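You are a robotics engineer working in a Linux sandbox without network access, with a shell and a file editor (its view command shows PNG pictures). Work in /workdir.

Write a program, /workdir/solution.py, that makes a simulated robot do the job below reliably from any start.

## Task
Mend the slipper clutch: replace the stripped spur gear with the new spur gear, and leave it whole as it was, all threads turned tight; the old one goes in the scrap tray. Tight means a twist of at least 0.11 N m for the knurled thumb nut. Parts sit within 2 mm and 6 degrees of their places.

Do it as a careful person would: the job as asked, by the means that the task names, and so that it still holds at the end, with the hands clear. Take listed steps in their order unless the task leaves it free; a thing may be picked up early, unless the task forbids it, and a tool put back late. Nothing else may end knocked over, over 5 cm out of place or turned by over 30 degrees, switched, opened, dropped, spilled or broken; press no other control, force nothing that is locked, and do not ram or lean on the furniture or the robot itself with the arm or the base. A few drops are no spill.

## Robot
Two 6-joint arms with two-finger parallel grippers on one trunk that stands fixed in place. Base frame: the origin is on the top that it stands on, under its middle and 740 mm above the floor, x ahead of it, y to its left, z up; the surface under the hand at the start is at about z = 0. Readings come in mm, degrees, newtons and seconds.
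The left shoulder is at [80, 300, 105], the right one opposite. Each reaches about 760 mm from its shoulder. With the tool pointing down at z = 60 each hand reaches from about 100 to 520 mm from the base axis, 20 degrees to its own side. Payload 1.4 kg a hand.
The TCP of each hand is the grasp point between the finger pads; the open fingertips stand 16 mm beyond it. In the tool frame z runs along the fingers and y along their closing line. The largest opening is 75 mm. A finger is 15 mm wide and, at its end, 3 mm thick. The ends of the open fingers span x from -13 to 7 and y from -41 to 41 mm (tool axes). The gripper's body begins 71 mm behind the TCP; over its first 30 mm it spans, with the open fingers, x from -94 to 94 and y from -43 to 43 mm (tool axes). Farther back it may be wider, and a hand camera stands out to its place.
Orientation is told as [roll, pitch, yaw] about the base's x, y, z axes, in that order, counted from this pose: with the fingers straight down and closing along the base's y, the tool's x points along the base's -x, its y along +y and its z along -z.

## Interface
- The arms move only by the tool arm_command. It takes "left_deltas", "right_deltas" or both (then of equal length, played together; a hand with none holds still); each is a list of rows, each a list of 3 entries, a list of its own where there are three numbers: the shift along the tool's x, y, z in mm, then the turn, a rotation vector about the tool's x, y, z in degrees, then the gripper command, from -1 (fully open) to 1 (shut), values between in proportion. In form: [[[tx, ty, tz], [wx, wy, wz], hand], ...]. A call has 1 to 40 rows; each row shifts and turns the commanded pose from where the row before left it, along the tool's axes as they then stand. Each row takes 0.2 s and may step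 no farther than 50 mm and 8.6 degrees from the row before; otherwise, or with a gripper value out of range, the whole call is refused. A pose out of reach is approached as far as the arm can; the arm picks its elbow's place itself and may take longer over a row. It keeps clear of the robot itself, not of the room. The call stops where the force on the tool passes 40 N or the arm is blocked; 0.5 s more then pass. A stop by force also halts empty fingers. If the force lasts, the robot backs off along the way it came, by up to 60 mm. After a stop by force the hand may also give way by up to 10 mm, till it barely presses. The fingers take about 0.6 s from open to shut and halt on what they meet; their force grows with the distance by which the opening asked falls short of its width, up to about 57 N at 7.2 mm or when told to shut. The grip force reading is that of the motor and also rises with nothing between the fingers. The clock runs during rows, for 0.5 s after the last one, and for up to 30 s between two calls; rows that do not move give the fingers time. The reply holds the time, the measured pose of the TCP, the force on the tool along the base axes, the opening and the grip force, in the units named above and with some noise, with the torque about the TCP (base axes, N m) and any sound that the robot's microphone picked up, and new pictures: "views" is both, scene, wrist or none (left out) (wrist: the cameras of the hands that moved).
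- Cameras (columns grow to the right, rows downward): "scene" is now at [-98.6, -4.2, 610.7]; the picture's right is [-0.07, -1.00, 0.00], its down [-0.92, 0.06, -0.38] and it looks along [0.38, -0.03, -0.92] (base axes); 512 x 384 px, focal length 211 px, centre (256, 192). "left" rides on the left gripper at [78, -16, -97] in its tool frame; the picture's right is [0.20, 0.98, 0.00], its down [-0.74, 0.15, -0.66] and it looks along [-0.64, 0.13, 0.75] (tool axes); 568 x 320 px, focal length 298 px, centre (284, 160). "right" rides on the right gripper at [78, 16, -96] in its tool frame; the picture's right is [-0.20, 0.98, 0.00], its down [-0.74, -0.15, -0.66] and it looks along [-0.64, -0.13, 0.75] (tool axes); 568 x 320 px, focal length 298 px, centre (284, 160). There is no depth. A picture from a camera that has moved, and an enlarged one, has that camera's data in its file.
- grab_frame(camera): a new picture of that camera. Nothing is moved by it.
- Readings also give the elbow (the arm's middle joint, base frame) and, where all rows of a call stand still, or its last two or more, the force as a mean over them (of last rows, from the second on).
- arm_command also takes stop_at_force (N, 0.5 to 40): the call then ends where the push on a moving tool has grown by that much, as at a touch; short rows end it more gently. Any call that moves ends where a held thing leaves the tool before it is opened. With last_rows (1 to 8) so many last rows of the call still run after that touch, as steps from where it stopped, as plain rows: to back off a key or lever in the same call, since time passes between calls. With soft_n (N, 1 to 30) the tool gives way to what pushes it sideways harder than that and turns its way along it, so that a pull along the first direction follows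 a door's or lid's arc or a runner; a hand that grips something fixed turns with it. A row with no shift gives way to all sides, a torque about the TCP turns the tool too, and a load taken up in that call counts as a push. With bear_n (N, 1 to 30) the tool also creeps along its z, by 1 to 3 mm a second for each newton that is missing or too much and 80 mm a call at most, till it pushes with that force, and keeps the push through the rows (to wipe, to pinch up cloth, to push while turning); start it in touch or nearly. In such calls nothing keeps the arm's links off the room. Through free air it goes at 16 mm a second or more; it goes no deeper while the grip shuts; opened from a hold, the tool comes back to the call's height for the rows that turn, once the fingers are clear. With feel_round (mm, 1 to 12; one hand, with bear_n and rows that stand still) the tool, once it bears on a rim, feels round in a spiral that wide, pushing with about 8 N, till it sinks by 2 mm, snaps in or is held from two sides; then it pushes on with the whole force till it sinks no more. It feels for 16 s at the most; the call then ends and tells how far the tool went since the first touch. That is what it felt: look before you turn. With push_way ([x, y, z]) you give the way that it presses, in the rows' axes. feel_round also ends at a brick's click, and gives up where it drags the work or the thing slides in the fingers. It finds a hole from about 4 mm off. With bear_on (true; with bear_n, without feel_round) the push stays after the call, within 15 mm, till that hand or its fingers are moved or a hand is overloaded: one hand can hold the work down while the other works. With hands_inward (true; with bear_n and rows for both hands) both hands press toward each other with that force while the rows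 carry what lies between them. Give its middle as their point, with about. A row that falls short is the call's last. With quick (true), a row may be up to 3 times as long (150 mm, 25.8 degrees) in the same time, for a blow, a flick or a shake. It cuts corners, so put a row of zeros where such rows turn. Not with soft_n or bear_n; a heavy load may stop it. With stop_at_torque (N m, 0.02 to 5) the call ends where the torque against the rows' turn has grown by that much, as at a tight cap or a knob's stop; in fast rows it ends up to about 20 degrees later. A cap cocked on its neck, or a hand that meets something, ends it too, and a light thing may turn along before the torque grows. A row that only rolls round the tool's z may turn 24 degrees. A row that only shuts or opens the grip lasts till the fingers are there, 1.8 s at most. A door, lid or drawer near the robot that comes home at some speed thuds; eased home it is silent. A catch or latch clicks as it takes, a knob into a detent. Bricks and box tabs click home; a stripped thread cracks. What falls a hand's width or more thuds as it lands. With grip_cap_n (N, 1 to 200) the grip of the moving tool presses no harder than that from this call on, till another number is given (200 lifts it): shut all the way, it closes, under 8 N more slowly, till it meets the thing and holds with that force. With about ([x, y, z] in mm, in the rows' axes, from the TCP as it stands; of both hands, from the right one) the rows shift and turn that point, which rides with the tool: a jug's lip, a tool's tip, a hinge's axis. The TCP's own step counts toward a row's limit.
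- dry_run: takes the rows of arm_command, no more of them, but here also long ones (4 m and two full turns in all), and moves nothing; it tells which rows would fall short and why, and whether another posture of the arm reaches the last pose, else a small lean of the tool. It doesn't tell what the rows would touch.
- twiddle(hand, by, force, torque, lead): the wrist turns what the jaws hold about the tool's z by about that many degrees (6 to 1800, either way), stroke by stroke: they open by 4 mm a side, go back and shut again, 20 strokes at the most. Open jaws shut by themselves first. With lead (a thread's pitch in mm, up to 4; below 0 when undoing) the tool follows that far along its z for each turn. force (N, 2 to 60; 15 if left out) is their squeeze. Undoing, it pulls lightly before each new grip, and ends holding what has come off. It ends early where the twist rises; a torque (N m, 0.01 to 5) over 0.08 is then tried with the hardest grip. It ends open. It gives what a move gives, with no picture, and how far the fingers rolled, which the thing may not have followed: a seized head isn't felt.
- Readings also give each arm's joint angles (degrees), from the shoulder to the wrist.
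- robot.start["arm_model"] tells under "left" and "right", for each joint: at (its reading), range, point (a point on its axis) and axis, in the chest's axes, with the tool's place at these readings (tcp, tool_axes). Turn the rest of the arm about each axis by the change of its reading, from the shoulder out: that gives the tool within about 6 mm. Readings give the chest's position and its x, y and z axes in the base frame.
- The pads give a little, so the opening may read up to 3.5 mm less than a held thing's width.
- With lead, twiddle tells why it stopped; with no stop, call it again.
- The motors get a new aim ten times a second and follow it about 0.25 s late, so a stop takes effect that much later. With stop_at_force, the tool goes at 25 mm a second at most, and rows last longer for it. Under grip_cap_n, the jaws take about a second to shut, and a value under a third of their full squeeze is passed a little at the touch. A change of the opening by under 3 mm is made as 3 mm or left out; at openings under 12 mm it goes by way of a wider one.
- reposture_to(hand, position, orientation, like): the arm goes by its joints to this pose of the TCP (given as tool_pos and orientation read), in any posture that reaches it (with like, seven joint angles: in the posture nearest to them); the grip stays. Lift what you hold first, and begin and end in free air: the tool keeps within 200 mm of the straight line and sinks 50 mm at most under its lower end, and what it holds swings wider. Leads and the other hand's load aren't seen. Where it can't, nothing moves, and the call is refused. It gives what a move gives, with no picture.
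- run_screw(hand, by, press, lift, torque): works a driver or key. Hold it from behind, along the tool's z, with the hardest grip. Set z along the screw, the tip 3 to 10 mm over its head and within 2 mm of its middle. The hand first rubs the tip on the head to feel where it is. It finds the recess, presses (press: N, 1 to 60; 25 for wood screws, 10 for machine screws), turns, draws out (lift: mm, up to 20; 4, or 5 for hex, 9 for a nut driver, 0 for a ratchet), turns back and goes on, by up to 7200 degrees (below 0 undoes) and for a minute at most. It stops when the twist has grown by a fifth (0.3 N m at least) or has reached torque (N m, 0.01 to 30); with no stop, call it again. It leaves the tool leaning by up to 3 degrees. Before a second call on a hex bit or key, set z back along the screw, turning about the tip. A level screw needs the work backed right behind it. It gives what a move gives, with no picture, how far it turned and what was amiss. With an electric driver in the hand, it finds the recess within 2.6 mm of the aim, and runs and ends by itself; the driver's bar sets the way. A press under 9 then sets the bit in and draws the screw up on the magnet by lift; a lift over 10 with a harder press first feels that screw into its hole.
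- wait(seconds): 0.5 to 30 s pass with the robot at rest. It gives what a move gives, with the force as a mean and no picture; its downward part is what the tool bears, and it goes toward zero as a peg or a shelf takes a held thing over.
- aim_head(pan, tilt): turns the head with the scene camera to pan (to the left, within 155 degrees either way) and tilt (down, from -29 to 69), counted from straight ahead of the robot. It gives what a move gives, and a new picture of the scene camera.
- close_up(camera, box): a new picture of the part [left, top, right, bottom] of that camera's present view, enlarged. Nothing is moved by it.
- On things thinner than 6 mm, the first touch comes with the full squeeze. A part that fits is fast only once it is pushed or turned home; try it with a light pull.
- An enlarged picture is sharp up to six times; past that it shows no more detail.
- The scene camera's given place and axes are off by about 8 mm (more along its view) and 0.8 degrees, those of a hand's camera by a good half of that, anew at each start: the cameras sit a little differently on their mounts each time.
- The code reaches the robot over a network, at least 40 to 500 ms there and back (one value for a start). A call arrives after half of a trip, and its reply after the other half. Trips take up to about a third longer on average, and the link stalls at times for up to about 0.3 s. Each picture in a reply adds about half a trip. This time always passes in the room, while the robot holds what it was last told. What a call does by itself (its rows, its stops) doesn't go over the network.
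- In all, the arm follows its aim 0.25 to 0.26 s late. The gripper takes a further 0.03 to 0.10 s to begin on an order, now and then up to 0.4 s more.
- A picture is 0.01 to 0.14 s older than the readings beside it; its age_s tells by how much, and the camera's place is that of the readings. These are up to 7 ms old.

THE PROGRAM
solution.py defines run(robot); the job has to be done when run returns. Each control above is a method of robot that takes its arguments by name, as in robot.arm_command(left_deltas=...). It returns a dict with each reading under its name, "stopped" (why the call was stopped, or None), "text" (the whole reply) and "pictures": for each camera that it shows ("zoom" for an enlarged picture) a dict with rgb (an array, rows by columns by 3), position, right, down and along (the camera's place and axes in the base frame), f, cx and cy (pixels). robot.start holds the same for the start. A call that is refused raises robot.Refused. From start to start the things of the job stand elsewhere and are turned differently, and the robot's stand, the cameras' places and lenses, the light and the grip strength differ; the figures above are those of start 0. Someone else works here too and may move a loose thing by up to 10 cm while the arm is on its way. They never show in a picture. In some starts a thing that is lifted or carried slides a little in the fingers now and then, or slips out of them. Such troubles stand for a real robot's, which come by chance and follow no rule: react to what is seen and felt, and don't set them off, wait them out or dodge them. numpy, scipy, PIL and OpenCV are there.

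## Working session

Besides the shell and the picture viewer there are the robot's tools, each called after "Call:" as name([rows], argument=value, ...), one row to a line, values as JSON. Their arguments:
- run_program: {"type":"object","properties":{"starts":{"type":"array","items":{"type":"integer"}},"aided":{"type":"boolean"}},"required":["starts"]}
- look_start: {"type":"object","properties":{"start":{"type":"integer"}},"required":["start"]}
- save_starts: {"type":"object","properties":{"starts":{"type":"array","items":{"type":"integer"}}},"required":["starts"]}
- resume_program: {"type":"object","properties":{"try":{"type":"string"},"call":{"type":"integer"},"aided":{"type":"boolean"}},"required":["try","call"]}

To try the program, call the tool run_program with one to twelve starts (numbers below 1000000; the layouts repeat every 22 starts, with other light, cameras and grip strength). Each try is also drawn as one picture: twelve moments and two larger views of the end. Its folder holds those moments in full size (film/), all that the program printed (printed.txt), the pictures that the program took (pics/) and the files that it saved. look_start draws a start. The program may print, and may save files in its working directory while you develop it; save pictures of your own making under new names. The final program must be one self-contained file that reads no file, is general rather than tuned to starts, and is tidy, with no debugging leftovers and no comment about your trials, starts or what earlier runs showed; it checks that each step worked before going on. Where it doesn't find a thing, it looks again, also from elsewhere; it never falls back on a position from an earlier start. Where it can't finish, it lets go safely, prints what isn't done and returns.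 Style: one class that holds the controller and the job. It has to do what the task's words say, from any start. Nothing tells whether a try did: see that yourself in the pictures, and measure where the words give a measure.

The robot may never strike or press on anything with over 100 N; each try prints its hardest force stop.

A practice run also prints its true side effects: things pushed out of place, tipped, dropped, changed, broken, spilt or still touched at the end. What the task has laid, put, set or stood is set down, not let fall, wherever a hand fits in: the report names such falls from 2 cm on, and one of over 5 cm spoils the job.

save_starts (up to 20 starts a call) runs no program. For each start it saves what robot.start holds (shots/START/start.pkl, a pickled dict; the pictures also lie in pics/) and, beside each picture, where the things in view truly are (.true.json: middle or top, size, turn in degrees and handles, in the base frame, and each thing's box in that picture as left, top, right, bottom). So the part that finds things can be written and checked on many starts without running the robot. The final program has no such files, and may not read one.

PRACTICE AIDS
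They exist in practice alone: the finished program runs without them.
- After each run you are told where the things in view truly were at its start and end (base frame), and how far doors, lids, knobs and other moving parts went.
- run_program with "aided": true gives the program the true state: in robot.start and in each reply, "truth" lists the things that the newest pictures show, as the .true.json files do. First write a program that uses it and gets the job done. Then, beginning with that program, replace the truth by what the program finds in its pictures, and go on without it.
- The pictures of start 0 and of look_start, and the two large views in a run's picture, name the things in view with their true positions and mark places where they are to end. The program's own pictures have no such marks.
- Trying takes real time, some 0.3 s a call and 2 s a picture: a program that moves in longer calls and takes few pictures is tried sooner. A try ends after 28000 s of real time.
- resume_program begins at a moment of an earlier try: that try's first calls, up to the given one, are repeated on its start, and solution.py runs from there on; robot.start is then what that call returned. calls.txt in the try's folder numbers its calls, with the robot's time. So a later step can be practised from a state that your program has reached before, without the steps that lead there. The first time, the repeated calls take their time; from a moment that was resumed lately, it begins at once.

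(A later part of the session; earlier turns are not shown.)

```bash
cd /workdir && cat src/c_vis.py src/d_shapes.py
```

```text
# ---------------------------------------------------------------------------------------------
# Fitting shapes to pictures
# ---------------------------------------------------------------------------------------------

EDGE_VARIANCE = 1.5     # square pixels


def make_view(picture):
    """A picture with its camera's pose and its lens."""
    camera = pose(picture["position"])
    camera[:3, :3] = Rotation.from_matrix(np.c_[picture["right"], picture["down"], picture["along"]]).as_matrix()
    rgb = cv2.GaussianBlur(picture["rgb"].astype(np.float32), (0, 0), 0.7) + 6.0
    return {"camera": camera, "f": picture["f"], "rgb": rgb, "hidden": [],
            "centre": np.array([picture["cx"], picture["cy"]]) - 0.5}


def channel_of(rgb, name):
    """A measure of colour that hardly depends on the strength of the light."""
    red, green, blue = rgb[..., 0], rgb[..., 1], rgb[..., 2]
    if name == "blue":
        return (blue - red) / (blue + red)
    if name == "grey":
        return -np.abs(blue - red) / (blue + red)
    if name == "red":
        return (red - green) / (red + green)
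    return np.log(red + green + blue) / 2


def project(view, points):
    local = carry(inverse(view["camera"]), points)
    return view["centre"] + view["f"] * local[..., :2] / np.maximum(local[..., 2:], 1.0)


def in_picture(view, pixels, border=0):
    height, width = view["rgb"].shape[:2]
    return (pixels > border).all(-1) & (pixels < (width - 1 - border, height - 1 - border)).all(-1)


def sight(view, pixels, height):
    """Where the rays through these pixels meet the level plane at this height."""
    flat = (np.asarray(pixels, float) - view["centre"]) / view["f"]
    rays = np.concatenate([flat, np.ones_like(flat[..., :1])], -1) @ view["camera"][:3, :3].T
    origin = view["camera"][:3, 3]
    return origin + rays * (height - origin[2]) / np.minimum(rays[..., 2:], -1e-3)


def sample(image, pixels):
    flat = pixels.reshape(len(pixels), -1, 2).astype(np.float32)
    values = cv2.remap(image, flat, None, cv2.INTER_LINEAR, borderMode=cv2.BORDER_REPLICATE)
    return values.reshape(pixels.shape[:-1] + image.shape[2:])


def solid(points, hides=True, **steps):
    """A convex body. Across its outline, one of the named channels is higher inside by its step."""
    return {"points": points, "steps": steps, "hides": hides}


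def points_of(shape):
    return np.vstack([body["points"] for body in shape])


def outline_marks(view, shape, place, spacing):
    """Marks along the visible outlines of a shape, whose solids are listed from back to front."""
    in_front, marks = list(view["hidden"]), []
    for body in reversed(shape):
        pixels = project(view, carry(place, body["points"]))
        order = hull_order(pixels)
        polygon, corners = pixels[order], body["points"][order]
        if body["steps"]:
            sides = np.roll(polygon, -1, 0) - polygon
            lengths = np.hypot(*sides.T) + 1e-9
            ends = np.cumsum(lengths)
            along = np.arange(0.5, ends[-1], max(min(spacing, ends[-1] / 24), ends[-1] / 600))
            side = np.searchsorted(ends, along)
            share = (1 - (ends[side] - along) / lengths[side])[:, None]
            points = corners[side] * (1 - share) + np.roll(corners, -1, 0)[side] * share
            normals = np.c_[sides[side, 1], -sides[side, 0]] / lengths[side, None]
            at = project(view, carry(place, points))
            seen = in_picture(view, at, 4)
            for cover in in_front:
                seen &= outside_by(cover, at) > 4
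            if seen.any():
                marks.append((body, points[seen], at[seen], normals[seen]))
        if body["hides"]:
            in_front.append(polygon)
    return marks


def edges_of(view, body, at, normals, reach):
    """Offsets along the normals to the nearest edges that look like this body's, with their trust.

    An edge is chosen by the body's own channels and then placed by its whole change of colour.
    """
    blur, margin = 1.0 + reach / 12, 9
    steps = np.arange(-reach - margin, reach + margin + 1)
    tangents = normals[:, ::-1] * (1, -1)
    grid = (at[:, None, None] + normals[:, None, None] * steps[None, :, None, None]
            + tangents[:, None, None] * np.arange(-2, 3)[None, None, :, None])
    colours = sample(view["rgb"], grid).mean(2)
    taps = np.arange(1 - margin, margin)
    kernel = -taps * np.exp(-taps ** 2 / (2.0 * blur ** 2))
    kernel /= kernel[taps < 0].sum()
    strength = np.max([sliding_window_view(channel_of(colours, name), len(taps), axis=1) @ kernel / step
                       for name, step in body["steps"].items()], 0)
    before, here, after = strength[:, :-2], strength[:, 1:-1], strength[:, 2:]
    merit = np.sqrt(np.clip(here, 0, 3)) * (1 - 0.4 * (steps[margin:-margin] / reach) ** 2)
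    merit *= (here >= before) & (here > after)
    rows, best = np.arange(len(at)), merit.argmax(1)
    trust = np.clip(2 * here[rows, best] - 0.6, 0, 1) * (merit[rows, best] > 0)
    near = colours[rows[:, None], best[:, None] + margin + np.arange(-5, 6)]
    change = np.einsum("nkc,nc->nk", near, near[:, :3].mean(1) - near[:, -3:].mean(1))
    fall = change[:, 1:-3] - change[:, 3:-1]
    peak = fall[:, 1:-1].argmax(1) + 1
    left, top, right = (fall[rows, peak + k] for k in (-1, 0, 1))
    fine = np.clip((left - right) / (2 * np.minimum(left - 2 * top + right, -1e-6)), -0.5, 0.5)
    return best - reach + peak - 3 + fine, trust


def best_shift(view, marks, reach):
    """The shift in the picture that lays most marks on edges of the right kind, and their number."""
    stride = max(1, reach // 12)
    steps = np.arange(-reach, reach + 1, stride)
    shifts = np.stack(np.meshgrid(steps, steps), -1).reshape(-1, 2)
    gap = 1.5 * stride
    score = np.zeros(len(shifts))
    for body, _, at, normals in marks:
        inner, outer = ((at + side * gap * normals)[:, None] + shifts for side in (-1, 1))
        strengths = []
        for name, step in body["steps"].items():
            if (name, stride) not in view:
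                view[name, stride] = channel_of(cv2.GaussianBlur(view["rgb"], (0, 0), gap / 2.5), name)
            strengths.append((sample(view[name, stride], inner) - sample(view[name, stride], outer)) / step)
        score += np.clip(np.max(strengths, 0), -0.5, 1.0).sum(0)
    return shifts[np.argmax(score)].astype(float), score.max()


def scale_at(view, point):
    """Pixels to the mm."""
    return view["f"] / norm(view["camera"][:3, 3] - point)


def likely_places(view, shape, guesses, search):
    """Slide a shape up to search mm from each guess. Gives distinct places, the likeliest first."""
    found, places = [], []
    for guess in guesses:
        middle = carry(guess, points_of(shape).mean(0))
        marks = outline_marks(view, shape, guess, 9)
        count = sum(len(mark[1]) for mark in marks)
        if count >= 12:
            shift, score = best_shift(view, marks, int(search * scale_at(view, middle)) + 1)
            slid = sight(view, project(view, middle) + shift, middle[2]) - middle
            found.append((score / (count + 12), pose(slid) @ guess))
    for score, place in sorted(found, key=lambda entry: -entry[0]):
        if score > 0.3 and all(apart(place, other) > search for other in places):
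            places.append(place)
    return places


def edge_offsets(view, marks, reach):
    found = [edges_of(view, body, at, normals, reach) for body, _, at, normals in marks]
    return np.concatenate([f[0] for f in found]), np.concatenate([f[1] for f in found])


def edge_slopes(view, marks, place):
    """How each mark moves along its normal as the shape shifts and turns in its own axes."""
    points = np.vstack([mark[1] for mark in marks])
    normals = np.vstack([mark[3] for mark in marks])
    seen_from = inverse(view["camera"]) @ place
    local = carry(seen_from, points)
    pull = np.c_[normals, -(normals * local[:, :2]).sum(1) / local[:, 2]] * view["f"] / local[:, 2:]
    pull = pull @ seen_from[:3, :3]
    return np.c_[pull, np.radians(np.cross(points, pull))]


def fit_shape(view, shape, guess, spread, search, rough):
    """The pose of a shape that best fits a view, starting from a guess.

    spread is the covariance of the guess (three shifts and three turns in the shape's axes),
    search how many mm off it may appear, and rough how many mm nearer or farther it may seem than
    it is. Gives the pose, the share of the outline that was confirmed and the information matrix
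    of the measurement.
    """
    middle = points_of(shape).mean(0)
    ray = np.r_[middle - (inverse(guess) @ view["camera"])[:3, 3], 0, 0, 0]
    seeming = np.outer(ray, ray) * (rough / norm(ray)) ** 2
    place, prior = guess, np.linalg.inv(spread + seeming)
    sweep = int(search * scale_at(view, carry(guess, middle)))
    for reach in [None] * (sweep > 8) + [14, 14] * (sweep > 60) + [8, 8, 5, 3, 3]:
        marks = outline_marks(view, shape, place, 6 if reach else 9)
        if sum(len(mark[1]) for mark in marks) < 12:
            return guess, 0.0, np.zeros((6, 6))
        slopes = edge_slopes(view, marks, place)
        if reach:
            offsets, trust = edge_offsets(view, marks, reach)
        else:
            offsets = np.vstack([mark[3] for mark in marks]) @ best_shift(view, marks, sweep)[0]
            trust = np.ones(len(offsets))
        change = np.zeros(6)
        for _ in range(8):
            misses = offsets - slopes @ change
            weights = (trust / (1 + (misses / (0.3 * reach)) ** 2) ** 2 if reach else trust) / EDGE_VARIANCE
            information = slopes.T @ (slopes * weights[:, None])
            pull = slopes.T @ (weights * offsets) - prior @ offset_of(guess, place)
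            change = np.linalg.solve(information + prior, pull)
        place = place @ pose(change[:3], change[3:])
    change = spread @ prior @ offset_of(guess, place)
    share = float(np.mean((trust > 0.2) & (np.abs(misses) < 1.6)))
    return guess @ pose(change[:3], change[3:]), share, np.linalg.solve(np.eye(6) + information @ seeming, information)


# ---------------------------------------------------------------------------------------------
# The things' shapes. A part's origin is the middle of its underside, on its bore's axis.
# ---------------------------------------------------------------------------------------------

def disc(radius, bottom, top, centre=(0, 0)):
    return prism(ring(radius, centre), bottom, top)


def egg(radius, nose_radius, nose_at):
    return hull_of(np.vstack([ring(radius), ring(nose_radius, (nose_at, 0))]))


def moved(shape, place):
    return [dict(body, points=carry(place, body["points"])) for body in shape]


def finger_shape(width):
    """Both fingers in the tool's frame: first their tips, then their upper parts."""
    tip = [(6, 0, 15.7), (6, 2.86, 15.7), (-4.64, 0, 15.7), (-4.64, 2.86, 15.7),
           (7.31, 2.16, 13.02), (7.31, 0, 13.02), (-17.3, 0, 1.32)]
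    middle = [(7.17, 7.25, -12.26), (7.17, 0.41, -12.26), (-27.47, 0.41, -12.26)]
    root = [(8.33, 24.3, -55), (8.33, 2.68, -55), (-63.71, 2.68, -55)]
    return [solid((np.array(points) + (0, width / 2, 0)) * (1, side, 1), **steps)
            for points, steps in ((tip + middle, {"light": -0.25}), (middle + root, {}))
            for side in (-1, 1)]


def gear_shape(pad_step):
    """A spur gear is known by the friction pad on its face, for its teeth blur its outline."""
    return [solid(disc(21.5, 0, 8)), solid(disc(16.6, 8.2, 8.2), hides=False, blue=pad_step),
            solid(disc(8.85, 8.2, 8.2), hides=False, blue=-pad_step)]


def make_thing(name, shape, period=0, rough=0.0, **handling):
    """period is the turn after which it looks the same (0 if it is round), rough how many mm its
    distance may be misjudged by its outline."""
    extent = np.ptp(points_of(shape), axis=0)
    return SimpleNamespace(name=name, shape=shape, size=extent[:2].max(), height=extent[2],
                           period=period, rough=rough, **handling)


MOTOR_PLATE = rounded([(x, side * y) for x, y in ((-20, 12), (8, 20), (40, 10)) for side in (-1, 1)], 13)
CLUTCH = make_thing("clutch", [solid(prism(oblong(85, 62.2, 2), 0, 5.1), blue=0.3),
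                               solid(disc(25, 8, 59, (-43, 22))),
                               solid(disc(15, 4, 60, (29, 0))),
                               solid(prism(MOTOR_PLATE, 60.4, 62.8), blue=0.25),
                               solid(disc(7.2, 71.2, 71.2, (-42.4, 22.2)), light=0.2),
                               solid(prism(egg(23.8, 9.1, 29.3), 62.8, 65.3), blue=-0.3),
                               solid(disc(7.5, 65, 81, (29.3, 0)))], period=360)
TRAY = make_thing("scrap tray", [solid(prism(oblong(65, 50, 12), 0, 25), red=0.25)], period=180, rough=5)

# The parts: their width in the grip, the height of their underside on the shaft, that of the
# fingertips above it, and how far the hand may be turned from the clutch's length beside them.
COVER = make_thing("gear cover", [solid(prism(egg(27.2, 12.8, 29), 0, 56.7), grey=0.15, light=-0.25)], period=360, rough=1,
                   width=53, seat=62.8, tips=14, leeway=0)
NUT = make_thing("thumb nut", [solid(disc(9.86, 0.5, 9.3), red=0.25)], rough=1,
                 width=20, seat=105.8, tips=2.5, leeway=90)
SPRING = make_thing("spring", [solid(disc(6.1, 1.6, 12.2), blue=-0.25)], rough=5,
                    width=13, seat=92, tips=3, leeway=90)
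PLATE = make_thing("slipper plate", [solid(disc(17, 0, 3)), solid(disc(17, 3.1, 3.2), blue=0.1, grey=0.15),
                                     solid(disc(8.4, 5, 12))], rough=2,
                   width=16.5, seat=80, tips=7, leeway=90)
OLD_GEAR = make_thing("stripped gear", gear_shape(0.15), rough=2, width=43, seat=72, tips=1.5, leeway=30)
NEW_GEAR = make_thing("new gear", gear_shape(-0.15), rough=2, width=43, seat=72, tips=1.5, leeway=30)

SHAFT_TOP = 114.5
THREAD_START = 111.3    # height of the nut's underside where the threads meet
PITCH = 0.8
TRAY_FLOOR = 5.0
```

```bash
cd /workdir && sed -n 1,480p src/e_ctl.py
```

```text
# ---------------------------------------------------------------------------------------------
# The controller and the job
# ---------------------------------------------------------------------------------------------

TIP_AHEAD = 15.7        # of the TCP
FULL_OPENING = 75.0
GRIP_FORCE = 40
HARDEST_GRIP = 200
TRAVEL_HEIGHT = 134.0   # of the lowest point of the hand and its load
STROKE = 200            # of the wrist on the nut
TIGHT_TWIST = 0.22      # N m: twice what is asked, and less than the fingers can give
HEAD_POSES = [(0, 62), (-30, 55), (30, 55)]
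SIDES = [0, -25, 25, -50, 50, -75, 75, -95, 95]     # yaws of the hand, from the arm's own plane
LEANS = [0, 8, 16, 24, 32]
ATTEMPTS = 4
EASY_REACH = 400

# An arm's errors: joint offsets, joint slack, camera mount, and two landmarks' poses.
OFFSETS, SLACK, MOUNT = slice(0, 6), slice(6, 12), slice(12, 18)
LANDMARKS = {"clutch": slice(18, 24), "thing": slice(24, 30)}
SLACK_SPREAD = np.array([0.15, 0.08, 0.08, 0.25, 0.15, 0.15])
FIT_FLOOR = variances(0.08, 0.08, 0.15, 0.05, 0.05, 0.05)

CELL = 5.0
TABLE = np.stack(np.meshgrid(np.arange(-200, 700, CELL), np.arange(-700, 700, CELL), 0, indexing="ij"), -1)[:, :, 0]


class ClutchMender:
    """A step that fails raises RuntimeError; it is then tried again from what is seen."""

    def __init__(self, robot):
        self.robot = robot
        self.arms = [self.make_arm(name) for name in ("left", "right")]
        self.arm = self.fitter = self.arms[0]
        self.reply = robot.start
        self.scene = make_view(robot.start["pictures"]["scene"])
        self.bare = np.zeros(TABLE.shape[:2], bool)
        self.places = {}
        self.stack = [OLD_GEAR, PLATE, SPRING, NUT, COVER]

    # ----- Arms and their readings -----

    def make_arm(self, name):
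        start = self.robot.start
        chest = pose(start["chest position"])
        chest[:3, :3] = np.array(start["chest axes"]).T
        chain = read_chain(start["arm_model"][name], chest)
        arm = SimpleNamespace(name=name, chain=chain, base=chain["points"][0][:2], grip=-1.0,
                              errors=np.zeros(12), landmarks={}, held=None, in_hand=None,
                              spread=np.zeros((30, 30)), last_look=chain["at"])
        self.note_readings(arm, start)
        arm.aim = arm.read
        arm.home = bearing(arm.read[:2, 3] - arm.base)
        arm.lens = make_view(start["pictures"][name])
        arm.given_mount = inverse(arm.read) @ arm.lens["camera"]
        arm.mount = arm.given_mount
        arm.spread[:18, :18] = variances(*[2.0] * 6, *SLACK_SPREAD, 5, 5, 5, 0.4, 0.4, 0.4)
        return arm

    @staticmethod
    def note_readings(arm, reply):
        arm.read = pose(reply[arm.name + "_tool_pos"])
        arm.read[:3, :3] = Rotation.from_euler("xyz", reply[arm.name + "_orientation"], degrees=True).as_matrix()
        arm.read = arm.read @ POINTING_DOWN
        arm.joints = np.array(reply[arm.name + "_joint angles"])[MOVING_JOINTS]
        ClutchMender.refine_joints(arm)
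        arm.width = reply[arm.name + "_gripper_width"]
        arm.push, arm.twist = reply[arm.name + "_ft_force"][2], reply[arm.name + "_ft_torque"][2]

    @staticmethod
    def refine_joints(arm):
        """The tool's pose is read more finely than the joints are."""
        joints = backward(arm.chain, arm.read, arm.joints)
        if joints is not None:
            arm.joints = joints

    def joint_errors(self):
        return self.arm.errors[OFFSETS] + self.arm.errors[SLACK]

    def tool(self):
        """Where the tool truly is."""
        return forward(self.arm.chain, self.arm.joints + self.joint_errors())[0]

    def outward(self, place):
        return bearing(place[:2, 3] - self.arm.base)

    def distance(self, place, arm=None):
        return norm(place[:2, 3] - (arm or self.arm).base)

    def joints_for(self, tool):
        """The joint readings that put the tool truly there, whether in their range or not."""
        out, sense = self.outward(tool), np.sign(self.arm.chain["axes"][0, 2])
        usual = np.array([sense * out, 10, 100, 60, 90, sense * wrap(out - yaw_of(tool))])
        joints = backward(self.arm.chain, tool, usual)
        return None if joints is None else joints - self.joint_errors()

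    def reaches(self, tool):
        joints, (low, high) = self.joints_for(tool), self.arm.chain["range"].T
        return joints is not None and (joints > low + 1.5).all() and (joints < high - 1.5).all()

    def leant_to_reach(self, tool):
        """The same pose, with the fingers leant outward as far as the wrist's range demands."""
        axis = np.r_[heading(self.outward(tool) - 90), 0]
        for lean in range(0, 62, 2):
            leant = pose(turn=lean * axis) @ tool
            leant[:3, 3] = tool[:3, 3]
            if self.reaches(leant):
                return leant
        return tool

    # ----- Moving -----

    def reading_for(self, tool):
        joints = self.joints_for(tool)
        if joints is None:
            raise RuntimeError("a place is out of reach")
        return forward(self.arm.chain, joints)[0]

    def rows_through(self, aims):
        steps = zip([self.arm.aim, *aims], aims)
        return [[*offset_of(start, end).reshape(2, 3).tolist(), self.arm.grip] for start, end in steps]

    def command(self, aims, pace=30.0, rest=0, **options):
        """Lead the commanded pose through these poses. Tells whether the call was stopped."""
        arm, steps = self.arm, []
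        for start, end in zip([arm.aim, *aims], aims):
            offset = offset_of(start, end)
            count = int(max(norm(offset[:3]) / pace, norm(offset[3:]) / 8.4)) + 1
            steps += [between(start, end, (step + 1) / count) for step in range(count)]
        steps += [[arm.aim, *steps][-1]] * rest
        for first in range(0, len(steps), 40):
            line = steps[first:first + 40]
            self.reply = self.robot.arm_command(**{arm.name + "_deltas": self.rows_through(line)}, **options)
            self.note_readings(arm, self.reply)
            stopped = bool(self.reply["stopped"]) or "out of reach" in self.reply["text"]
            if "on the row's line" in self.reply["text"]:
                arm.aim = nearest_on([arm.aim, *line], arm.read)
            else:
                arm.aim = arm.read if stopped else line[-1]
            self.check_grip()
            if stopped:
                return True
        return False

    def move(self, *tools, **options):
        """Move the tool truly through these poses. Tells whether it was stopped."""
        return self.command([self.reading_for(tool) for tool in tools], **options)

    def go(self, *tools, **options):
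        """Move along a way that ought to be free."""
        if self.move(*tools, **options):
            raise RuntimeError("the arm was stopped on its way")

    def allow_for_lag(self):
        """The soft joints rest a little off their aim; count further moves more from where they are."""
        self.arm.aim = between(self.arm.aim, self.arm.read, 0.6)

    def settle(self, tool):
        """Bring the free tool just to this pose."""
        for _ in range(3):
            miss = offset_of(self.tool(), tool)
            if norm(miss[:3] * (1, 1, 0.7)) < 0.6 and norm(miss[3:5]) < 0.8:
                return
            self.allow_for_lag()
            self.move(tool)

    def lower(self, tool, past=0.0, within=2.5, pace=3):
        """Feel the way down to this pose, or a little past it. Tells whether it came within so much.

        The joints' friction can feel like a touch, so an early touch is tried with more force.
        """
        for force, allowed in ((5, 1.5), (9, within), (14, within), (14, within)):
            touched = self.move(raised(tool, -past), pace=pace, stop_at_force=force)
            if self.tool()[2, 3] < tool[2, 3] + allowed:
                return True
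            if not touched:
                self.allow_for_lag()
        return False

    def descend(self, tool):
        """Come down along a way that ought to be free, but may not be."""
        if not self.lower(tool, pace=5):
            raise RuntimeError("the hand met something on its way down")

    def hanging(self, tool):
        """How far the fingertips or the held part hang below the TCP."""
        points = [(0, 0, TIP_AHEAD)]
        if self.arm.held:
            points += list(carry(self.arm.in_hand, points_of(self.arm.held.shape)))
        return tool[2, 3] - carry(tool, points)[:, 2].min()

    def route(self, target, radius):
        """Go up, draw in to this radius, swing round the base, reach out and come down."""
        start = self.tool()
        height = TRAVEL_HEIGHT + max(self.hanging(start), self.hanging(target))
        ends = [(self.outward(tool), wrap(yaw_of(tool) - self.outward(tool))) for tool in (start, target)]
        swing = [tool_pose((*(self.arm.base + radius * heading(out)), height), out + side)
                 for out, side in np.linspace(*ends, int(np.ptp(ends, axis=0).max() / 15) + 2)]
        above = [raised(tool, max(0.0, height - tool[2, 3])) for tool in (start, target)]
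        path = [start, above[0], *swing, above[1], target]
        return [self.leant_to_reach(between(a, b, share)) for a, b in zip(path, path[1:])
                for share in np.linspace(0, 1, int(norm(offset_of(a, b) * (1, 1, 1, 2, 2, 2)) / 28) + 2)[1:]
                if norm(offset_of(a, b)) > 1]

    def plan(self, target, further=()):
        """A way to this pose that is clear of the robot itself, as are the further poses; or None."""
        nearer = min(self.distance(self.tool()), self.distance(target))
        for radius in (nearer if apart(self.tool(), target) < 80 else np.clip(nearer, 150, 230), 120):
            try:
                path = self.route(target, radius)
                aims = [self.reading_for(step) for step in path[::-(len(path) // 30 + 1)][::-1] + [target, *further]]
            except RuntimeError:
                continue
            if "every row is in reach" in self.robot.dry_run(**{self.arm.name + "_deltas": self.rows_through(aims)})["text"]:
                return path
        return None

    def travel(self, target):
        path = self.plan(target)
        if path is None:
            raise RuntimeError("there is no clear way for the arm")
        self.go(*path)

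    def hover_over(self, tools, hover):
        """Go to so far above the first of these poses that the hand can come down to, if possible
        with room to spare. Gives the pose's index, or None."""
        tools = [(index, tool) for index, tool in enumerate(tools) if self.reaches(tool)]
        for spare in (18, 0):
            for index, tool in tools:
                further = [raised(tool, up) @ pose((out, 0, 0)) for up in (hover, 0) for out in (-spare, spare)]
                path = self.plan(raised(tool, hover), further)
                if path is not None:
                    self.go(*path)
                    return index
        return None

    def tucked(self, out):
        return tool_pose((*(self.arm.base + 150 * heading(out)), 160), out, 15)

    def stow(self):
        self.travel(self.tucked(self.arm.home))

    # ----- Gripping -----

    def open_to(self, width):
        self.arm.held = None
        self.arm.grip = float(np.clip(1 - 2 * width / FULL_OPENING, -1, 1))
        self.command([], rest=4)

    def close_on(self, part, place, force=GRIP_FORCE):
        arm = self.arm
        arm.grip = 1.0
        self.command([], rest=6, grip_cap_n=force)
        if not -4 < arm.width - part.width < 2.5:
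            raise RuntimeError("the fingers missed the " + part.name)
        arm.held, arm.in_hand = part, inverse(self.tool()) @ place

    def check_grip(self):
        part = self.arm.held
        if part and self.arm.width < part.width - 5:
            self.places[part.name] = upright((*self.held_place()[:2, 3], 0))
            self.arm.held = None
            raise RuntimeError("the %s slipped out of the fingers" % part.name)

    def held_place(self):
        return self.tool() @ self.arm.in_hand

    def holding_at(self, position, yaw):
        """The pose, with this yaw, in which the tool holds its part upright at this position."""
        tool = inverse(self.arm.in_hand)
        return upright(position, yaw - yaw_of(tool)) @ tool

    @staticmethod
    def grip_on(part, place, yaw, lean=0):
        tips = carry(place, (0, 0, part.tips + lean / 10))
        return tool_pose(tips, yaw, lean) @ pose((0, 0, -TIP_AHEAD))

    # ----- Looking -----

    def lens_of(self, camera):
        return self.scene if camera == "scene" else dict(self.arm.lens, camera=self.tool() @ self.arm.mount)

    def look(self, camera, points, margin):
        """An enlarged picture of these points, from the "scene" camera or the one on the "hand"."""
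        lens = self.lens_of(camera)
        pixels, border = project(lens, points), margin * scale_at(lens, points.mean(0))
        size = np.array(lens["rgb"].shape[1::-1], float)
        low, high = np.clip(pixels.min(0) - border, 0, size), np.clip(pixels.max(0) + border, 0, size)
        extent = size * np.clip(((high - low) / size).max(), 0.2, 1.0)
        corner = np.clip((low + high - extent) / 2, 0, size - extent)
        box = [int(round(value)) for value in (*corner, *(corner + extent))]
        reply = self.robot.close_up(camera=camera if camera == "scene" else self.arm.name, box=box)
        view = make_view(reply["pictures"]["zoom"])
        return view if camera == "scene" else self.place_view(view)

    def place_view(self, view):
        """Give a hand's view the camera's true place, and mask what the hand and its load hide."""
        arm = self.arm
        arm.read = view["camera"] @ inverse(arm.given_mount)
        self.refine_joints(arm)
        kept = np.exp(-np.abs(arm.joints - arm.last_look) / 8.0)
        arm.last_look = arm.joints
        arm.errors[SLACK] *= kept
        arm.spread[SLACK] *= kept[:, None]
        arm.spread[:, SLACK] *= kept
        arm.spread[SLACK, SLACK] += np.diag((1 - kept ** 2) * SLACK_SPREAD ** 2)
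        view["camera"] = self.tool() @ arm.mount
        in_front = finger_shape(arm.width) + (moved(arm.held.shape, arm.in_hand) if arm.held else [])
        view["hidden"] = [hull_of(project(view, body["points"])) for body in moved(in_front, self.tool())]
        return view

    def learn(self, view, shape, expected, slopes, search, least_share, rough=0.0):
        """Fit a shape where it is expected, and correct the errors that explain the difference."""
        arm, lever = self.arm, np.eye(6)
        lever[:3, 3:] = np.radians(np.cross(points_of(shape).mean(0), np.eye(3))).T
        spread = slopes @ arm.spread @ slopes.T + lever @ FIT_FLOOR @ lever.T
        place, share, information = fit_shape(view, shape, expected, spread, search, rough)
        if share >= least_share:
            gain = arm.spread @ slopes.T
            change = gain @ np.linalg.solve(spread, offset_of(expected, place))
            arm.spread -= gain @ np.linalg.solve(np.eye(6) + information @ spread, information) @ gain.T
            arm.errors += change[:12]
            arm.mount = arm.mount @ pose(*change[MOUNT].reshape(2, 3))
            for name, landmark in arm.landmarks.items():
                arm.landmarks[name] = landmark @ pose(*change[LANDMARKS[name]].reshape(2, 3))
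        return share >= least_share

    @staticmethod
    def apparent_motion(place, axes, points):
        """How a thing seems to move, in its own axes, as the camera turns about these axes."""
        axes, points = axes @ place[:3, :3], carry(inverse(place), points)
        return -np.vstack([np.radians(np.cross(points, axes)).T, axes.T])

    def mount_slopes(self, view, place):
        slopes, camera = np.zeros((6, 30)), view["camera"]
        slopes[:3, 12:15] = -place[:3, :3].T @ camera[:3, :3]
        slopes[:, 15:18] = self.apparent_motion(place, camera[:3, :3].T, np.tile(camera[:3, 3], (3, 1)))
        return slopes

    def sight_fingers(self):
        """Learn the camera's mount from a picture of the open fingers."""
        shape = finger_shape(self.arm.width)
        view = self.look("hand", carry(self.tool(), points_of(shape[:2])), 12)
        view.update(camera=self.arm.mount, hidden=[])
        return self.learn(view, shape, np.eye(4), self.mount_slopes(view, np.eye(4)), 12, 0.7)

    def set_landmark(self, name, place, *spreads):
        arm, slot = self.arm, LANDMARKS[name]
        arm.landmarks[name] = place
        arm.spread[slot], arm.spread[:, slot] = 0, 0
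        arm.spread[slot, slot] = variances(*spreads)

    def sight_landmark(self, name, thing, search):
        """Learn the arm's errors and a landmark's place from a picture of it."""
        arm = self.arm
        expected = arm.landmarks[name]
        view = self.look("hand", carry(expected, points_of(thing.shape)), 4 + search)
        slopes = self.mount_slopes(view, expected)
        _, axes, points = forward(arm.chain, arm.joints + self.joint_errors())
        slopes[:, OFFSETS] = slopes[:, SLACK] = self.apparent_motion(expected, axes, points)
        slopes[:, LANDMARKS[name]] = np.eye(6)
        return self.learn(view, thing.shape, expected, slopes, search, 0.5, thing.rough)

    def assembly(self):
        """The clutch with the parts that are on it."""
        parts = [body for part in self.stack for body in moved(part.shape, pose((0, 0, part.seat)))]
        return make_thing(CLUTCH.name, CLUTCH.shape + parts, CLUTCH.period)

    def sight_clutch(self, search=4):
        return self.sight_landmark("clutch", self.assembly(), search)

    def sight_held(self):
        """See how the held part lies in the fingers, where it may have slid."""
        arm, part = self.arm, self.arm.held
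        view = self.look("hand", carry(self.held_place(), points_of(part.shape)), 8)
        view.update(camera=arm.mount, hidden=view["hidden"][:4])
        fits = [fit_shape(view, part.shape, arm.in_hand,
                          variances(*[doubt] * 3, 2 * doubt, 2 * doubt, 2 * doubt if part.period else 0.01), 2 * doubt, part.rough)
                for doubt in (1, 4)]
        place, share, _ = fits[fits[1][1] > fits[0][1] + 0.1]
        if share > 0.4:
            arm.in_hand = place

    def sight_on_shaft(self, part, height):
        """A part's pose in the clutch's frame, if it is seen on the shaft at about this height."""
        expected = self.on_shaft(height)
        view = self.look("hand", carry(expected, points_of(part.shape)), 10)
        place, share, _ = fit_shape(view, part.shape, expected,
                                    variances(0.4, 0.4, 4, 1, 1, 2 if part.period else 0.01), 6, part.rough)
        return inverse(self.on_shaft(0)) @ place if share > 0.5 else None

    # ----- Finding things -----

    def map_table(self, pan=0, tilt=62):
        """Note where the scene camera sees bare table. What the arms hide stays as it was."""
        self.scene = make_view(self.robot.aim_head(pan=pan, tilt=tilt)["pictures"]["scene"])
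        pixels = project(self.scene, TABLE)
        colours, hidden = sample(self.scene["rgb"], pixels), ~in_picture(self.scene, pixels)
        hues = np.stack([channel_of(colours, name) for name in ("blue", "red")], -1)
        before_robot = ~hidden & (np.linalg.norm(TABLE - (100, 0, 0), axis=-1) < 250)
        bare = ~hidden & (np.abs(hues - np.median(hues[before_robot], 0)) < (0.09, 0.07)).all(-1)
        for arm in self.arms:
            tool, _, joints = forward(arm.chain, arm.joints)
            line = np.vstack([joints[1:], tool[:3, 3]])
            for link in zip(line, line[1:]):
                bulk = np.vstack([end + disc(65, -50, 50) for end in link])
                hidden |= outside_by(hull_of(project(self.scene, bulk)), pixels) < 0
        self.bare = bare | (self.bare & hidden)

    def seek(self, thing, camera, centre, radius):
        """Search round a point, the nearest spots first. Gives the thing's pose, or None."""
        step = 0.8 * thing.size
        steps = step * np.arange(-int(radius / step + 0.5), int(radius / step + 0.5) + 1)
        cells = np.array(sorted(((x, y, 0) for x in steps for y in steps if np.hypot(x, y) < radius + step / 2),
                                key=norm)) + centre
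        lens = self.lens_of(camera)
        cells = cells[in_picture(lens, project(lens, cells))]
        spread = variances(10, 10, 0.3 if thing.size > 100 else 10, 0.5, 0.5, 10 if thing.period else 0.01)
        while len(cells):
            view = self.look(camera, cells[0] + disc(4 * thing.size, 0, 0), 0)
            shown = in_picture(view, project(view, cells), 0.5 * thing.size * scale_at(view, cells[0]))
            shown[0] = True
            guesses = [upright(cell, yaw) for cell in cells[shown] for yaw in range(0, max(thing.period, 1), 18)]
            cells = cells[~shown]
            for guess in likely_places(view, thing.shape, guesses, 0.6 * step)[:2]:
                close = self.look(camera, carry(guess, points_of(thing.shape)), 0.3 * thing.size)
                place, share, _ = fit_shape(close, thing.shape, guess, spread, 0.2 * thing.size,
                                            20 if camera == "scene" else thing.rough + 1)
                taken = [other for name, other in self.places.items() if name not in (thing.name, TRAY.name)]
                if share > 0.55 and all(apart(place, other) > 15 for other in taken):
                    return upright(place[:3, 3], yaw_of(place))
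        return None

    def seek_in_scene(self, thing, centre):
        """Search the whole bench with the head; if need be with the arms drawn in."""
        for attempt, (pan, tilt) in enumerate(HEAD_POSES):
            if attempt == 1:
                working = self.arm
                for self.arm in self.arms:
                    self.stow()
                self.arm = working
            self.map_table(pan, tilt)
            place = self.seek(thing, "scene", np.array(centre, float), 520)
            if place is not None:
                self.places[thing.name] = place
                return
        raise RuntimeError("the %s is not to be found" % thing.name)

    def view_from(self, place, side=0, back=70):
        """A high pose from which the hand's camera overlooks this place."""
        out, beyond = self.outward(place), max(0.0, self.distance(place) - 340)
        yaw = out + side / (1 + beyond / 80)
        back = min(back, self.distance(place) - 150) if side == 0 else back
        return self.leant_to_reach(tool_pose((*(place[:2, 3] - beyond * heading(out) - back * heading(yaw)), 152), yaw))

    def seek_again(self, thing):
        """Find a thing that is not where it was: near there with the hand, else with the head."""
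        last = self.places[thing.name]
        for side in (0, 50, -50):
            path = self.plan(self.view_from(last, side))
            if path is not None:
                self.go(*path)
                place = self.seek(thing, "hand", last[:3, 3], 130)
                if place is not None:
                    self.places[thing.name] = place
                    return
        self.stow()
        self.seek_in_scene(thing, last[:3, 3])

    def home_in(self, thing, poses_for, hover):
        """Hover over a loose thing and see just where it is. Gives the pose to come down to.

        poses_for lists the poses that would do for a place of the thing, the best first.
        """
        for _ in range(3):
            place = self.places[thing.name]
            choice = self.hover_over(poses_for(place), hover)
            if choice is None:
```

```bash
cd /workdir && sed -n 480,810p src/e_ctl.py
```

```text
            if choice is None:
                raise RuntimeError("the %s is out of reach" % thing.name)
            self.set_landmark("thing", place, 15, 15, 10 if place[2, 3] > 6 else 3, 0.1, 0.1,
                              5 if thing.period else 0.01)
            if self.sight_landmark("thing", thing, 30):
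                self.places[thing.name] = self.arm.landmarks["thing"]
                return lambda: poses_for(self.arm.landmarks["thing"])[choice]
            self.seek_again(thing)
        raise RuntimeError("the %s is not where it seemed to be" % thing.name)

    def free_spots(self, part):
        """Places on the bare table where this arm can lay a part down, the best first."""
        self.map_table()
        room = cv2.distanceTransform(self.bare.astype(np.uint8), cv2.DIST_L2, 5) * CELL
        from_base = TABLE[..., :2] - self.arm.base
        reach = np.linalg.norm(from_base, axis=-1)
        from_shaft = np.linalg.norm(TABLE - self.on_shaft(0)[:3, 3], axis=-1)
        margins = [room - 22 - part.size / 2, reach - 150, 330 - reach, from_shaft - 135, from_base[..., 0] + 50,
                   EASY_REACH - 15 - np.linalg.norm(TABLE[..., :2] - self.fitter.base, axis=-1)]
        for other in (COVER, NUT, SPRING, PLATE, NEW_GEAR):
            if other is not part and other.name in self.places:
                gap = 85 if COVER.name in (part.name, other.name) else 50
                margins.append(np.linalg.norm(TABLE - self.places[other.name][:3, 3], axis=-1) - gap)
        margin = np.min(margins, 0)
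        merit = np.where(margin > 0, np.minimum(margin, 25) - 0.03 * from_shaft, -np.inf)
        while np.isfinite(merit.max()):
            spot = TABLE[np.unravel_index(merit.argmax(), merit.shape)]
            merit[np.linalg.norm(TABLE - spot, axis=-1) < 40] = -np.inf
            yield spot

    # ----- Getting an arm ready -----

    def work_with(self, arm):
        """Change to this arm; the first time, learn its errors from views of the clutch."""
        if arm is not self.arm and self.arm.landmarks:
            self.stow()
        self.arm = arm
        if arm.landmarks:
            return
        clutch = self.places[CLUTCH.name]
        self.open_to(FULL_OPENING)
        self.go(self.tucked(arm.home))
        mounted = self.sight_fingers()
        self.travel(self.tucked(self.outward(clutch)))
        mounted |= self.sight_fingers()
        self.set_landmark("clutch", upright((*clutch[:2, 3], 0), yaw_of(clutch)), 12, 12, 0.1, 0.05, 0.05, 3)
        seen = 0
        for side, back in ((0, 70), (40, 30), (70, 45), (-40, 30), (-70, 45)):
            self.go(self.view_from(self.on_shaft(0), side, back))
            seen += self.sight_clutch(6 if seen else 35)
        if seen < 3 or not mounted:
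            self.arms[self.arms.index(arm)].landmarks = {}
            raise RuntimeError("the hand's camera could not be set against the clutch")

    # ----- Work on the table -----

    def pick_up(self, part):
        def grips(place):
            out = self.outward(place)
            yaws = [yaw_of(place) + self.grip_turn(part)] if part.period else out + np.array(SIDES)
            return [self.grip_on(part, place, yaw, lean) for lean in LEANS for yaw in yaws]

        self.open_to(part.width + 18)
        grip = self.home_in(part, grips, part.height + 35)
        self.go(self.leant_to_reach(raised(grip(), part.height + 6)))
        self.descend(raised(grip(), 5))
        self.settle(raised(grip(), 5))
        if not self.sight_landmark("thing", part, 4):
            raise RuntimeError("the %s is not between the fingers" % part.name)
        self.lower(grip())
        self.close_on(part, self.arm.landmarks["thing"])
        self.go(raised(grip(), 12), pace=4)
        self.sight_held()

    def grip_turn(self, part):
        """The hand's yaw, counted from the clutch's, for a part on the shaft."""
        turn = wrap(self.outward(self.on_shaft(0)) - yaw_of(self.on_shaft(0)))
        flip = 180 * round(turn / 180)
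        return flip + np.clip(turn - flip, -part.leeway, part.leeway)

    def set_down(self, tool):
        """Lower the held part till it stands, at about this pose of the tool, and let go."""
        part = self.arm.held
        self.go(self.leant_to_reach(raised(tool, 12)))
        if not self.lower(tool, past=6, within=7):
            raise RuntimeError("the %s found no footing" % part.name)
        place = self.held_place()
        self.places[part.name] = upright(place[:3, 3], yaw_of(place))
        self.open_to(part.width + 14)
        self.move(self.leant_to_reach(raised(self.tool(), part.height + 15)), pace=12)

    def lay_aside(self, part):
        spots = [(spot, bearing(spot[:2] - self.arm.base)) for spot in self.free_spots(part)]
        choice = self.hover_over([self.holding_at(*spot) for spot in spots], 25)
        if choice is None:
            raise RuntimeError("there is no room for the " + part.name)
        self.sight_held()
        self.set_down(self.holding_at(*spots[choice]))

    def scrap(self, part):
        def poses(tray):
            floor = carry(tray, (0, 0, TRAY_FLOOR))
            return [self.leant_to_reach(self.holding_at(floor, self.outward(tray) + side)) for side in SIDES]

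        tool = self.home_in(TRAY, poses, 70)
        self.go(self.leant_to_reach(raised(tool(), 35)))
        self.sight_held()
        self.set_down(tool())

    # ----- Work on the shaft -----

    def on_shaft(self, height):
        return raised(self.arm.landmarks["clutch"], height)

    def shaft_yaw(self, part):
        return yaw_of(self.on_shaft(0)) + self.grip_turn(part)

    def held_on_shaft(self, height, turn=0):
        """The tool's pose for holding its part on the shaft's axis at this height."""
        part = self.arm.held
        if part.period:
            return self.on_shaft(height) @ inverse(self.arm.in_hand)
        return self.holding_at(self.on_shaft(height)[:3, 3], self.shaft_yaw(part) + turn)

    def held_height(self):
        return self.held_place()[2, 3]

    def reach_round(self, part, height):
        """Bring the open fingers down round a part on the shaft."""
        def grip():
            return self.grip_on(part, self.on_shaft(height), self.shaft_yaw(part))

        self.open_to(part.width + 14)
        self.travel(raised(grip(), TRAVEL_HEIGHT - height - part.tips))
        self.sight_clutch()
        self.descend(raised(grip(), 4))
        self.sight_clutch()
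        self.lower(grip())
        self.settle(grip())

    def take_off(self, part):
        self.reach_round(part, part.seat)
        if part is NUT:
            self.unscrew()
        else:
            self.close_on(part, self.on_shaft(part.seat))
        self.stack.pop()
        self.go(self.held_on_shaft(SHAFT_TOP + 5, wrap(yaw_of(self.tool()) - self.shaft_yaw(part))), pace=4)
        self.sight_held()

    def bring_over_shaft(self, turn=0):
        self.travel(self.held_on_shaft(SHAFT_TOP + 8, turn))
        self.sight_clutch()
        self.sight_held()
        self.go(self.held_on_shaft(SHAFT_TOP + 3, turn))
        self.settle(self.held_on_shaft(SHAFT_TOP + 3, turn))

    def lower_onto_shaft(self, seat, turn=0):
        """Lower the held part till it rests at about this height, feeling round any step."""
        shifts = [np.zeros(2), *ring(0.9, count=4), *ring(1.8, count=6), *ring(2.8, count=6)]
        for shift in shifts:
            aside = pose((*shift, 0))
            if shift.any():
                height = self.held_height()
                self.move(aside @ self.held_on_shaft(height + 1.5, turn))
            if self.lower(aside @ self.held_on_shaft(seat, turn), past=4, within=3):
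                return
        raise RuntimeError("the %s would not go on the shaft" % self.arm.held.name)

    def let_go_on_shaft(self, part, rise=10):
        self.open_to(part.width + 16)
        self.stack.append(part)
        self.places.pop(part.name, None)
        self.move(self.leant_to_reach(raised(self.tool(), rise)), pace=12)

    def slide_on(self, part):
        self.bring_over_shaft()
        self.lower_onto_shaft(part.seat)
        self.let_go_on_shaft(part)

    def snap_on(self, part):
        self.bring_over_shaft()
        for height in (88, 71):
            self.descend(self.held_on_shaft(height))
            self.sight_clutch()
            self.sight_held()
        self.go(self.held_on_shaft(69))
        self.settle(self.held_on_shaft(69))
        self.lower_onto_shaft(part.seat)
        self.command([], rest=2, grip_cap_n=HARDEST_GRIP)
        for depth in range(2, 18, 2):
            self.move(self.held_on_shaft(part.seat - depth), rest=3)
            if "snap" in self.reply["text"] or self.arm.push > 30:
                break
        self.move(self.held_on_shaft(part.seat - 1))
        self.let_go_on_shaft(part, 30)
        self.sight_clutch()
        seen = self.sight_on_shaft(part, part.seat)
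        if seen is None or abs(seen[2, 3] - part.seat) > 1.2 or tilt_of(seen) > 3:
            raise RuntimeError("the cover does not sit right")

    # ----- The nut -----

    def nut_grip(self, height, turn):
        return self.grip_on(NUT, self.on_shaft(height), self.shaft_yaw(NUT) + turn)

    def wrist_turn(self):
        return wrap(yaw_of(self.tool()) - self.shaft_yaw(NUT))

    def grip_nut_anew(self, height, turn, force=GRIP_FORCE):
        self.open_to(NUT.width + 10)
        self.go(*[self.nut_grip(height, angle) for angle in np.linspace(self.wrist_turn(), turn, 26)[1:]])
        self.settle(self.nut_grip(height, turn))
        self.close_on(NUT, self.on_shaft(height), force)

    def turn_nut(self, height, to, **options):
        """Turn the gripped nut along its thread. Gives its new height and whether it stopped."""
        start = self.wrist_turn()
        angles = np.linspace(start, to, int(abs(to - start) / 8) + 2)[1:]
        stopped = self.move(*[self.nut_grip(height + PITCH * (angle - start) / 360, angle) for angle in angles],
                            rest=4, **options)
        return height + PITCH * (self.wrist_turn() - start) / 360, stopped

    def nut_is_loose(self):
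        """Try the gripped nut with a light pull; it is left lifted only if it came along."""
        before, aim = self.tool()[2, 3], self.arm.aim
        self.command([raised(aim, 4.5)])
        if self.tool()[2, 3] - before > 2.8:
            return True
        self.command([aim])
        return False

    def unscrew(self):
        height = NUT.seat
        for stroke in range(22):
            self.grip_nut_anew(height, -STROKE / 2, GRIP_FORCE if stroke else HARDEST_GRIP)
            height = min(self.turn_nut(height, STROKE / 2)[0], THREAD_START)
            if self.nut_is_loose():
                return
        raise RuntimeError("the nut does not come off")

    def screw_on(self, part):
        self.bring_over_shaft(STROKE / 2)
        self.lower_onto_shaft(THREAD_START - 1.8, STROKE / 2)
        height, caught, drags = THREAD_START, False, [0.0]
        for _ in range(24):
            bias = 0 if caught else 1.0
            height, stopped = self.turn_nut(height - bias, -STROKE / 2, stop_at_torque=0.12)
            height = max(height + bias, NUT.seat)
            if not caught:
                caught = not self.nut_is_loose()
                if not caught:
                    height = THREAD_START
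                    self.lower_onto_shaft(THREAD_START - 1.8, self.wrist_turn())
            if not stopped:
                drags.append(self.arm.twist)
            elif caught and self.tighten(height, np.median(drags)):
                break
            self.grip_nut_anew(height, STROKE / 2)
        else:
            raise RuntimeError("the nut does not come tight")
        self.let_go_on_shaft(NUT)
        self.sight_clutch()
        seen = self.sight_on_shaft(NUT, NUT.seat)
        if seen is None or abs(seen[2, 3] - NUT.seat) > 1.5:
            raise RuntimeError("the nut does not sit right")

    def tighten(self, height, drag):
        """Turn on in small steps till the twist, less the wrist's drag, is twice read as tight."""
        self.grip_nut_anew(height, 40, HARDEST_GRIP)
        tight = 0
        for turn in range(35, -45, -5):
            self.move(self.nut_grip(height, turn), rest=5)
            tight = tight + 1 if self.arm.twist - drag > TIGHT_TWIST else 0
            if tight == 2:
                return True
        return False

    # ----- The job -----

    def survey(self):
        """Find the things. Gives the arm for the work and the one for the stripped gear."""
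        self.seek_in_scene(self.assembly(), (200, 0, 0))
        clutch = self.places[CLUTCH.name]
        self.seek_in_scene(TRAY, clutch[:3, 3])
        self.seek_in_scene(NEW_GEAR, (*clutch[:2, 3], 20))
        nearest = min(self.distance(clutch, arm) for arm in self.arms)
        able = [arm for arm in self.arms if self.distance(clutch, arm) <= max(nearest, 355)]
        return [min(able, key=lambda arm: self.distance(self.places[thing.name], arm)) for thing in (NEW_GEAR, TRAY)]

    def handle(self, arm, part, deliver):
        """Take a part from wherever it is, and deliver it."""
        for attempts_left in reversed(range(ATTEMPTS)):
            try:
                self.work_with(arm)
                if attempts_left < ATTEMPTS - 1:
                    self.recover(part)
                if not arm.held:
                    (self.take_off if part in self.stack[-1:] else self.fetch)(part)
                return deliver(part)
            except RuntimeError as trouble:
                if not attempts_left:
                    raise
                print("Trying again:", trouble)

    def fetch(self, part):
        """Pick a part up; if it lies too far off, the other arm first brings it nearer."""
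        arm, place = self.arm, self.places[part.name]
        nearer = min(self.arms, key=lambda other: self.distance(place, other))
        if nearer is not arm and self.distance(place) > EASY_REACH:
            self.handle(nearer, part, self.lay_aside)
            self.work_with(arm)
        self.pick_up(part)

    def recover(self, part):
        if not self.arm.held and part not in self.stack[-1:]:
            self.open_to(max(part.width, self.arm.width) + 14)
            self.seek_again(part)

    def mend(self):
        self.fitter, scrapper = self.survey()
        for part in (COVER, NUT, SPRING, PLATE):
            self.handle(self.fitter, part, self.lay_aside)
        self.handle(scrapper, OLD_GEAR, self.scrap)
        for part in (NEW_GEAR, PLATE, SPRING):
            self.handle(self.fitter, part, self.slide_on)
        self.handle(self.fitter, NUT, self.screw_on)
        self.handle(self.fitter, COVER, self.snap_on)
        self.stow()
```

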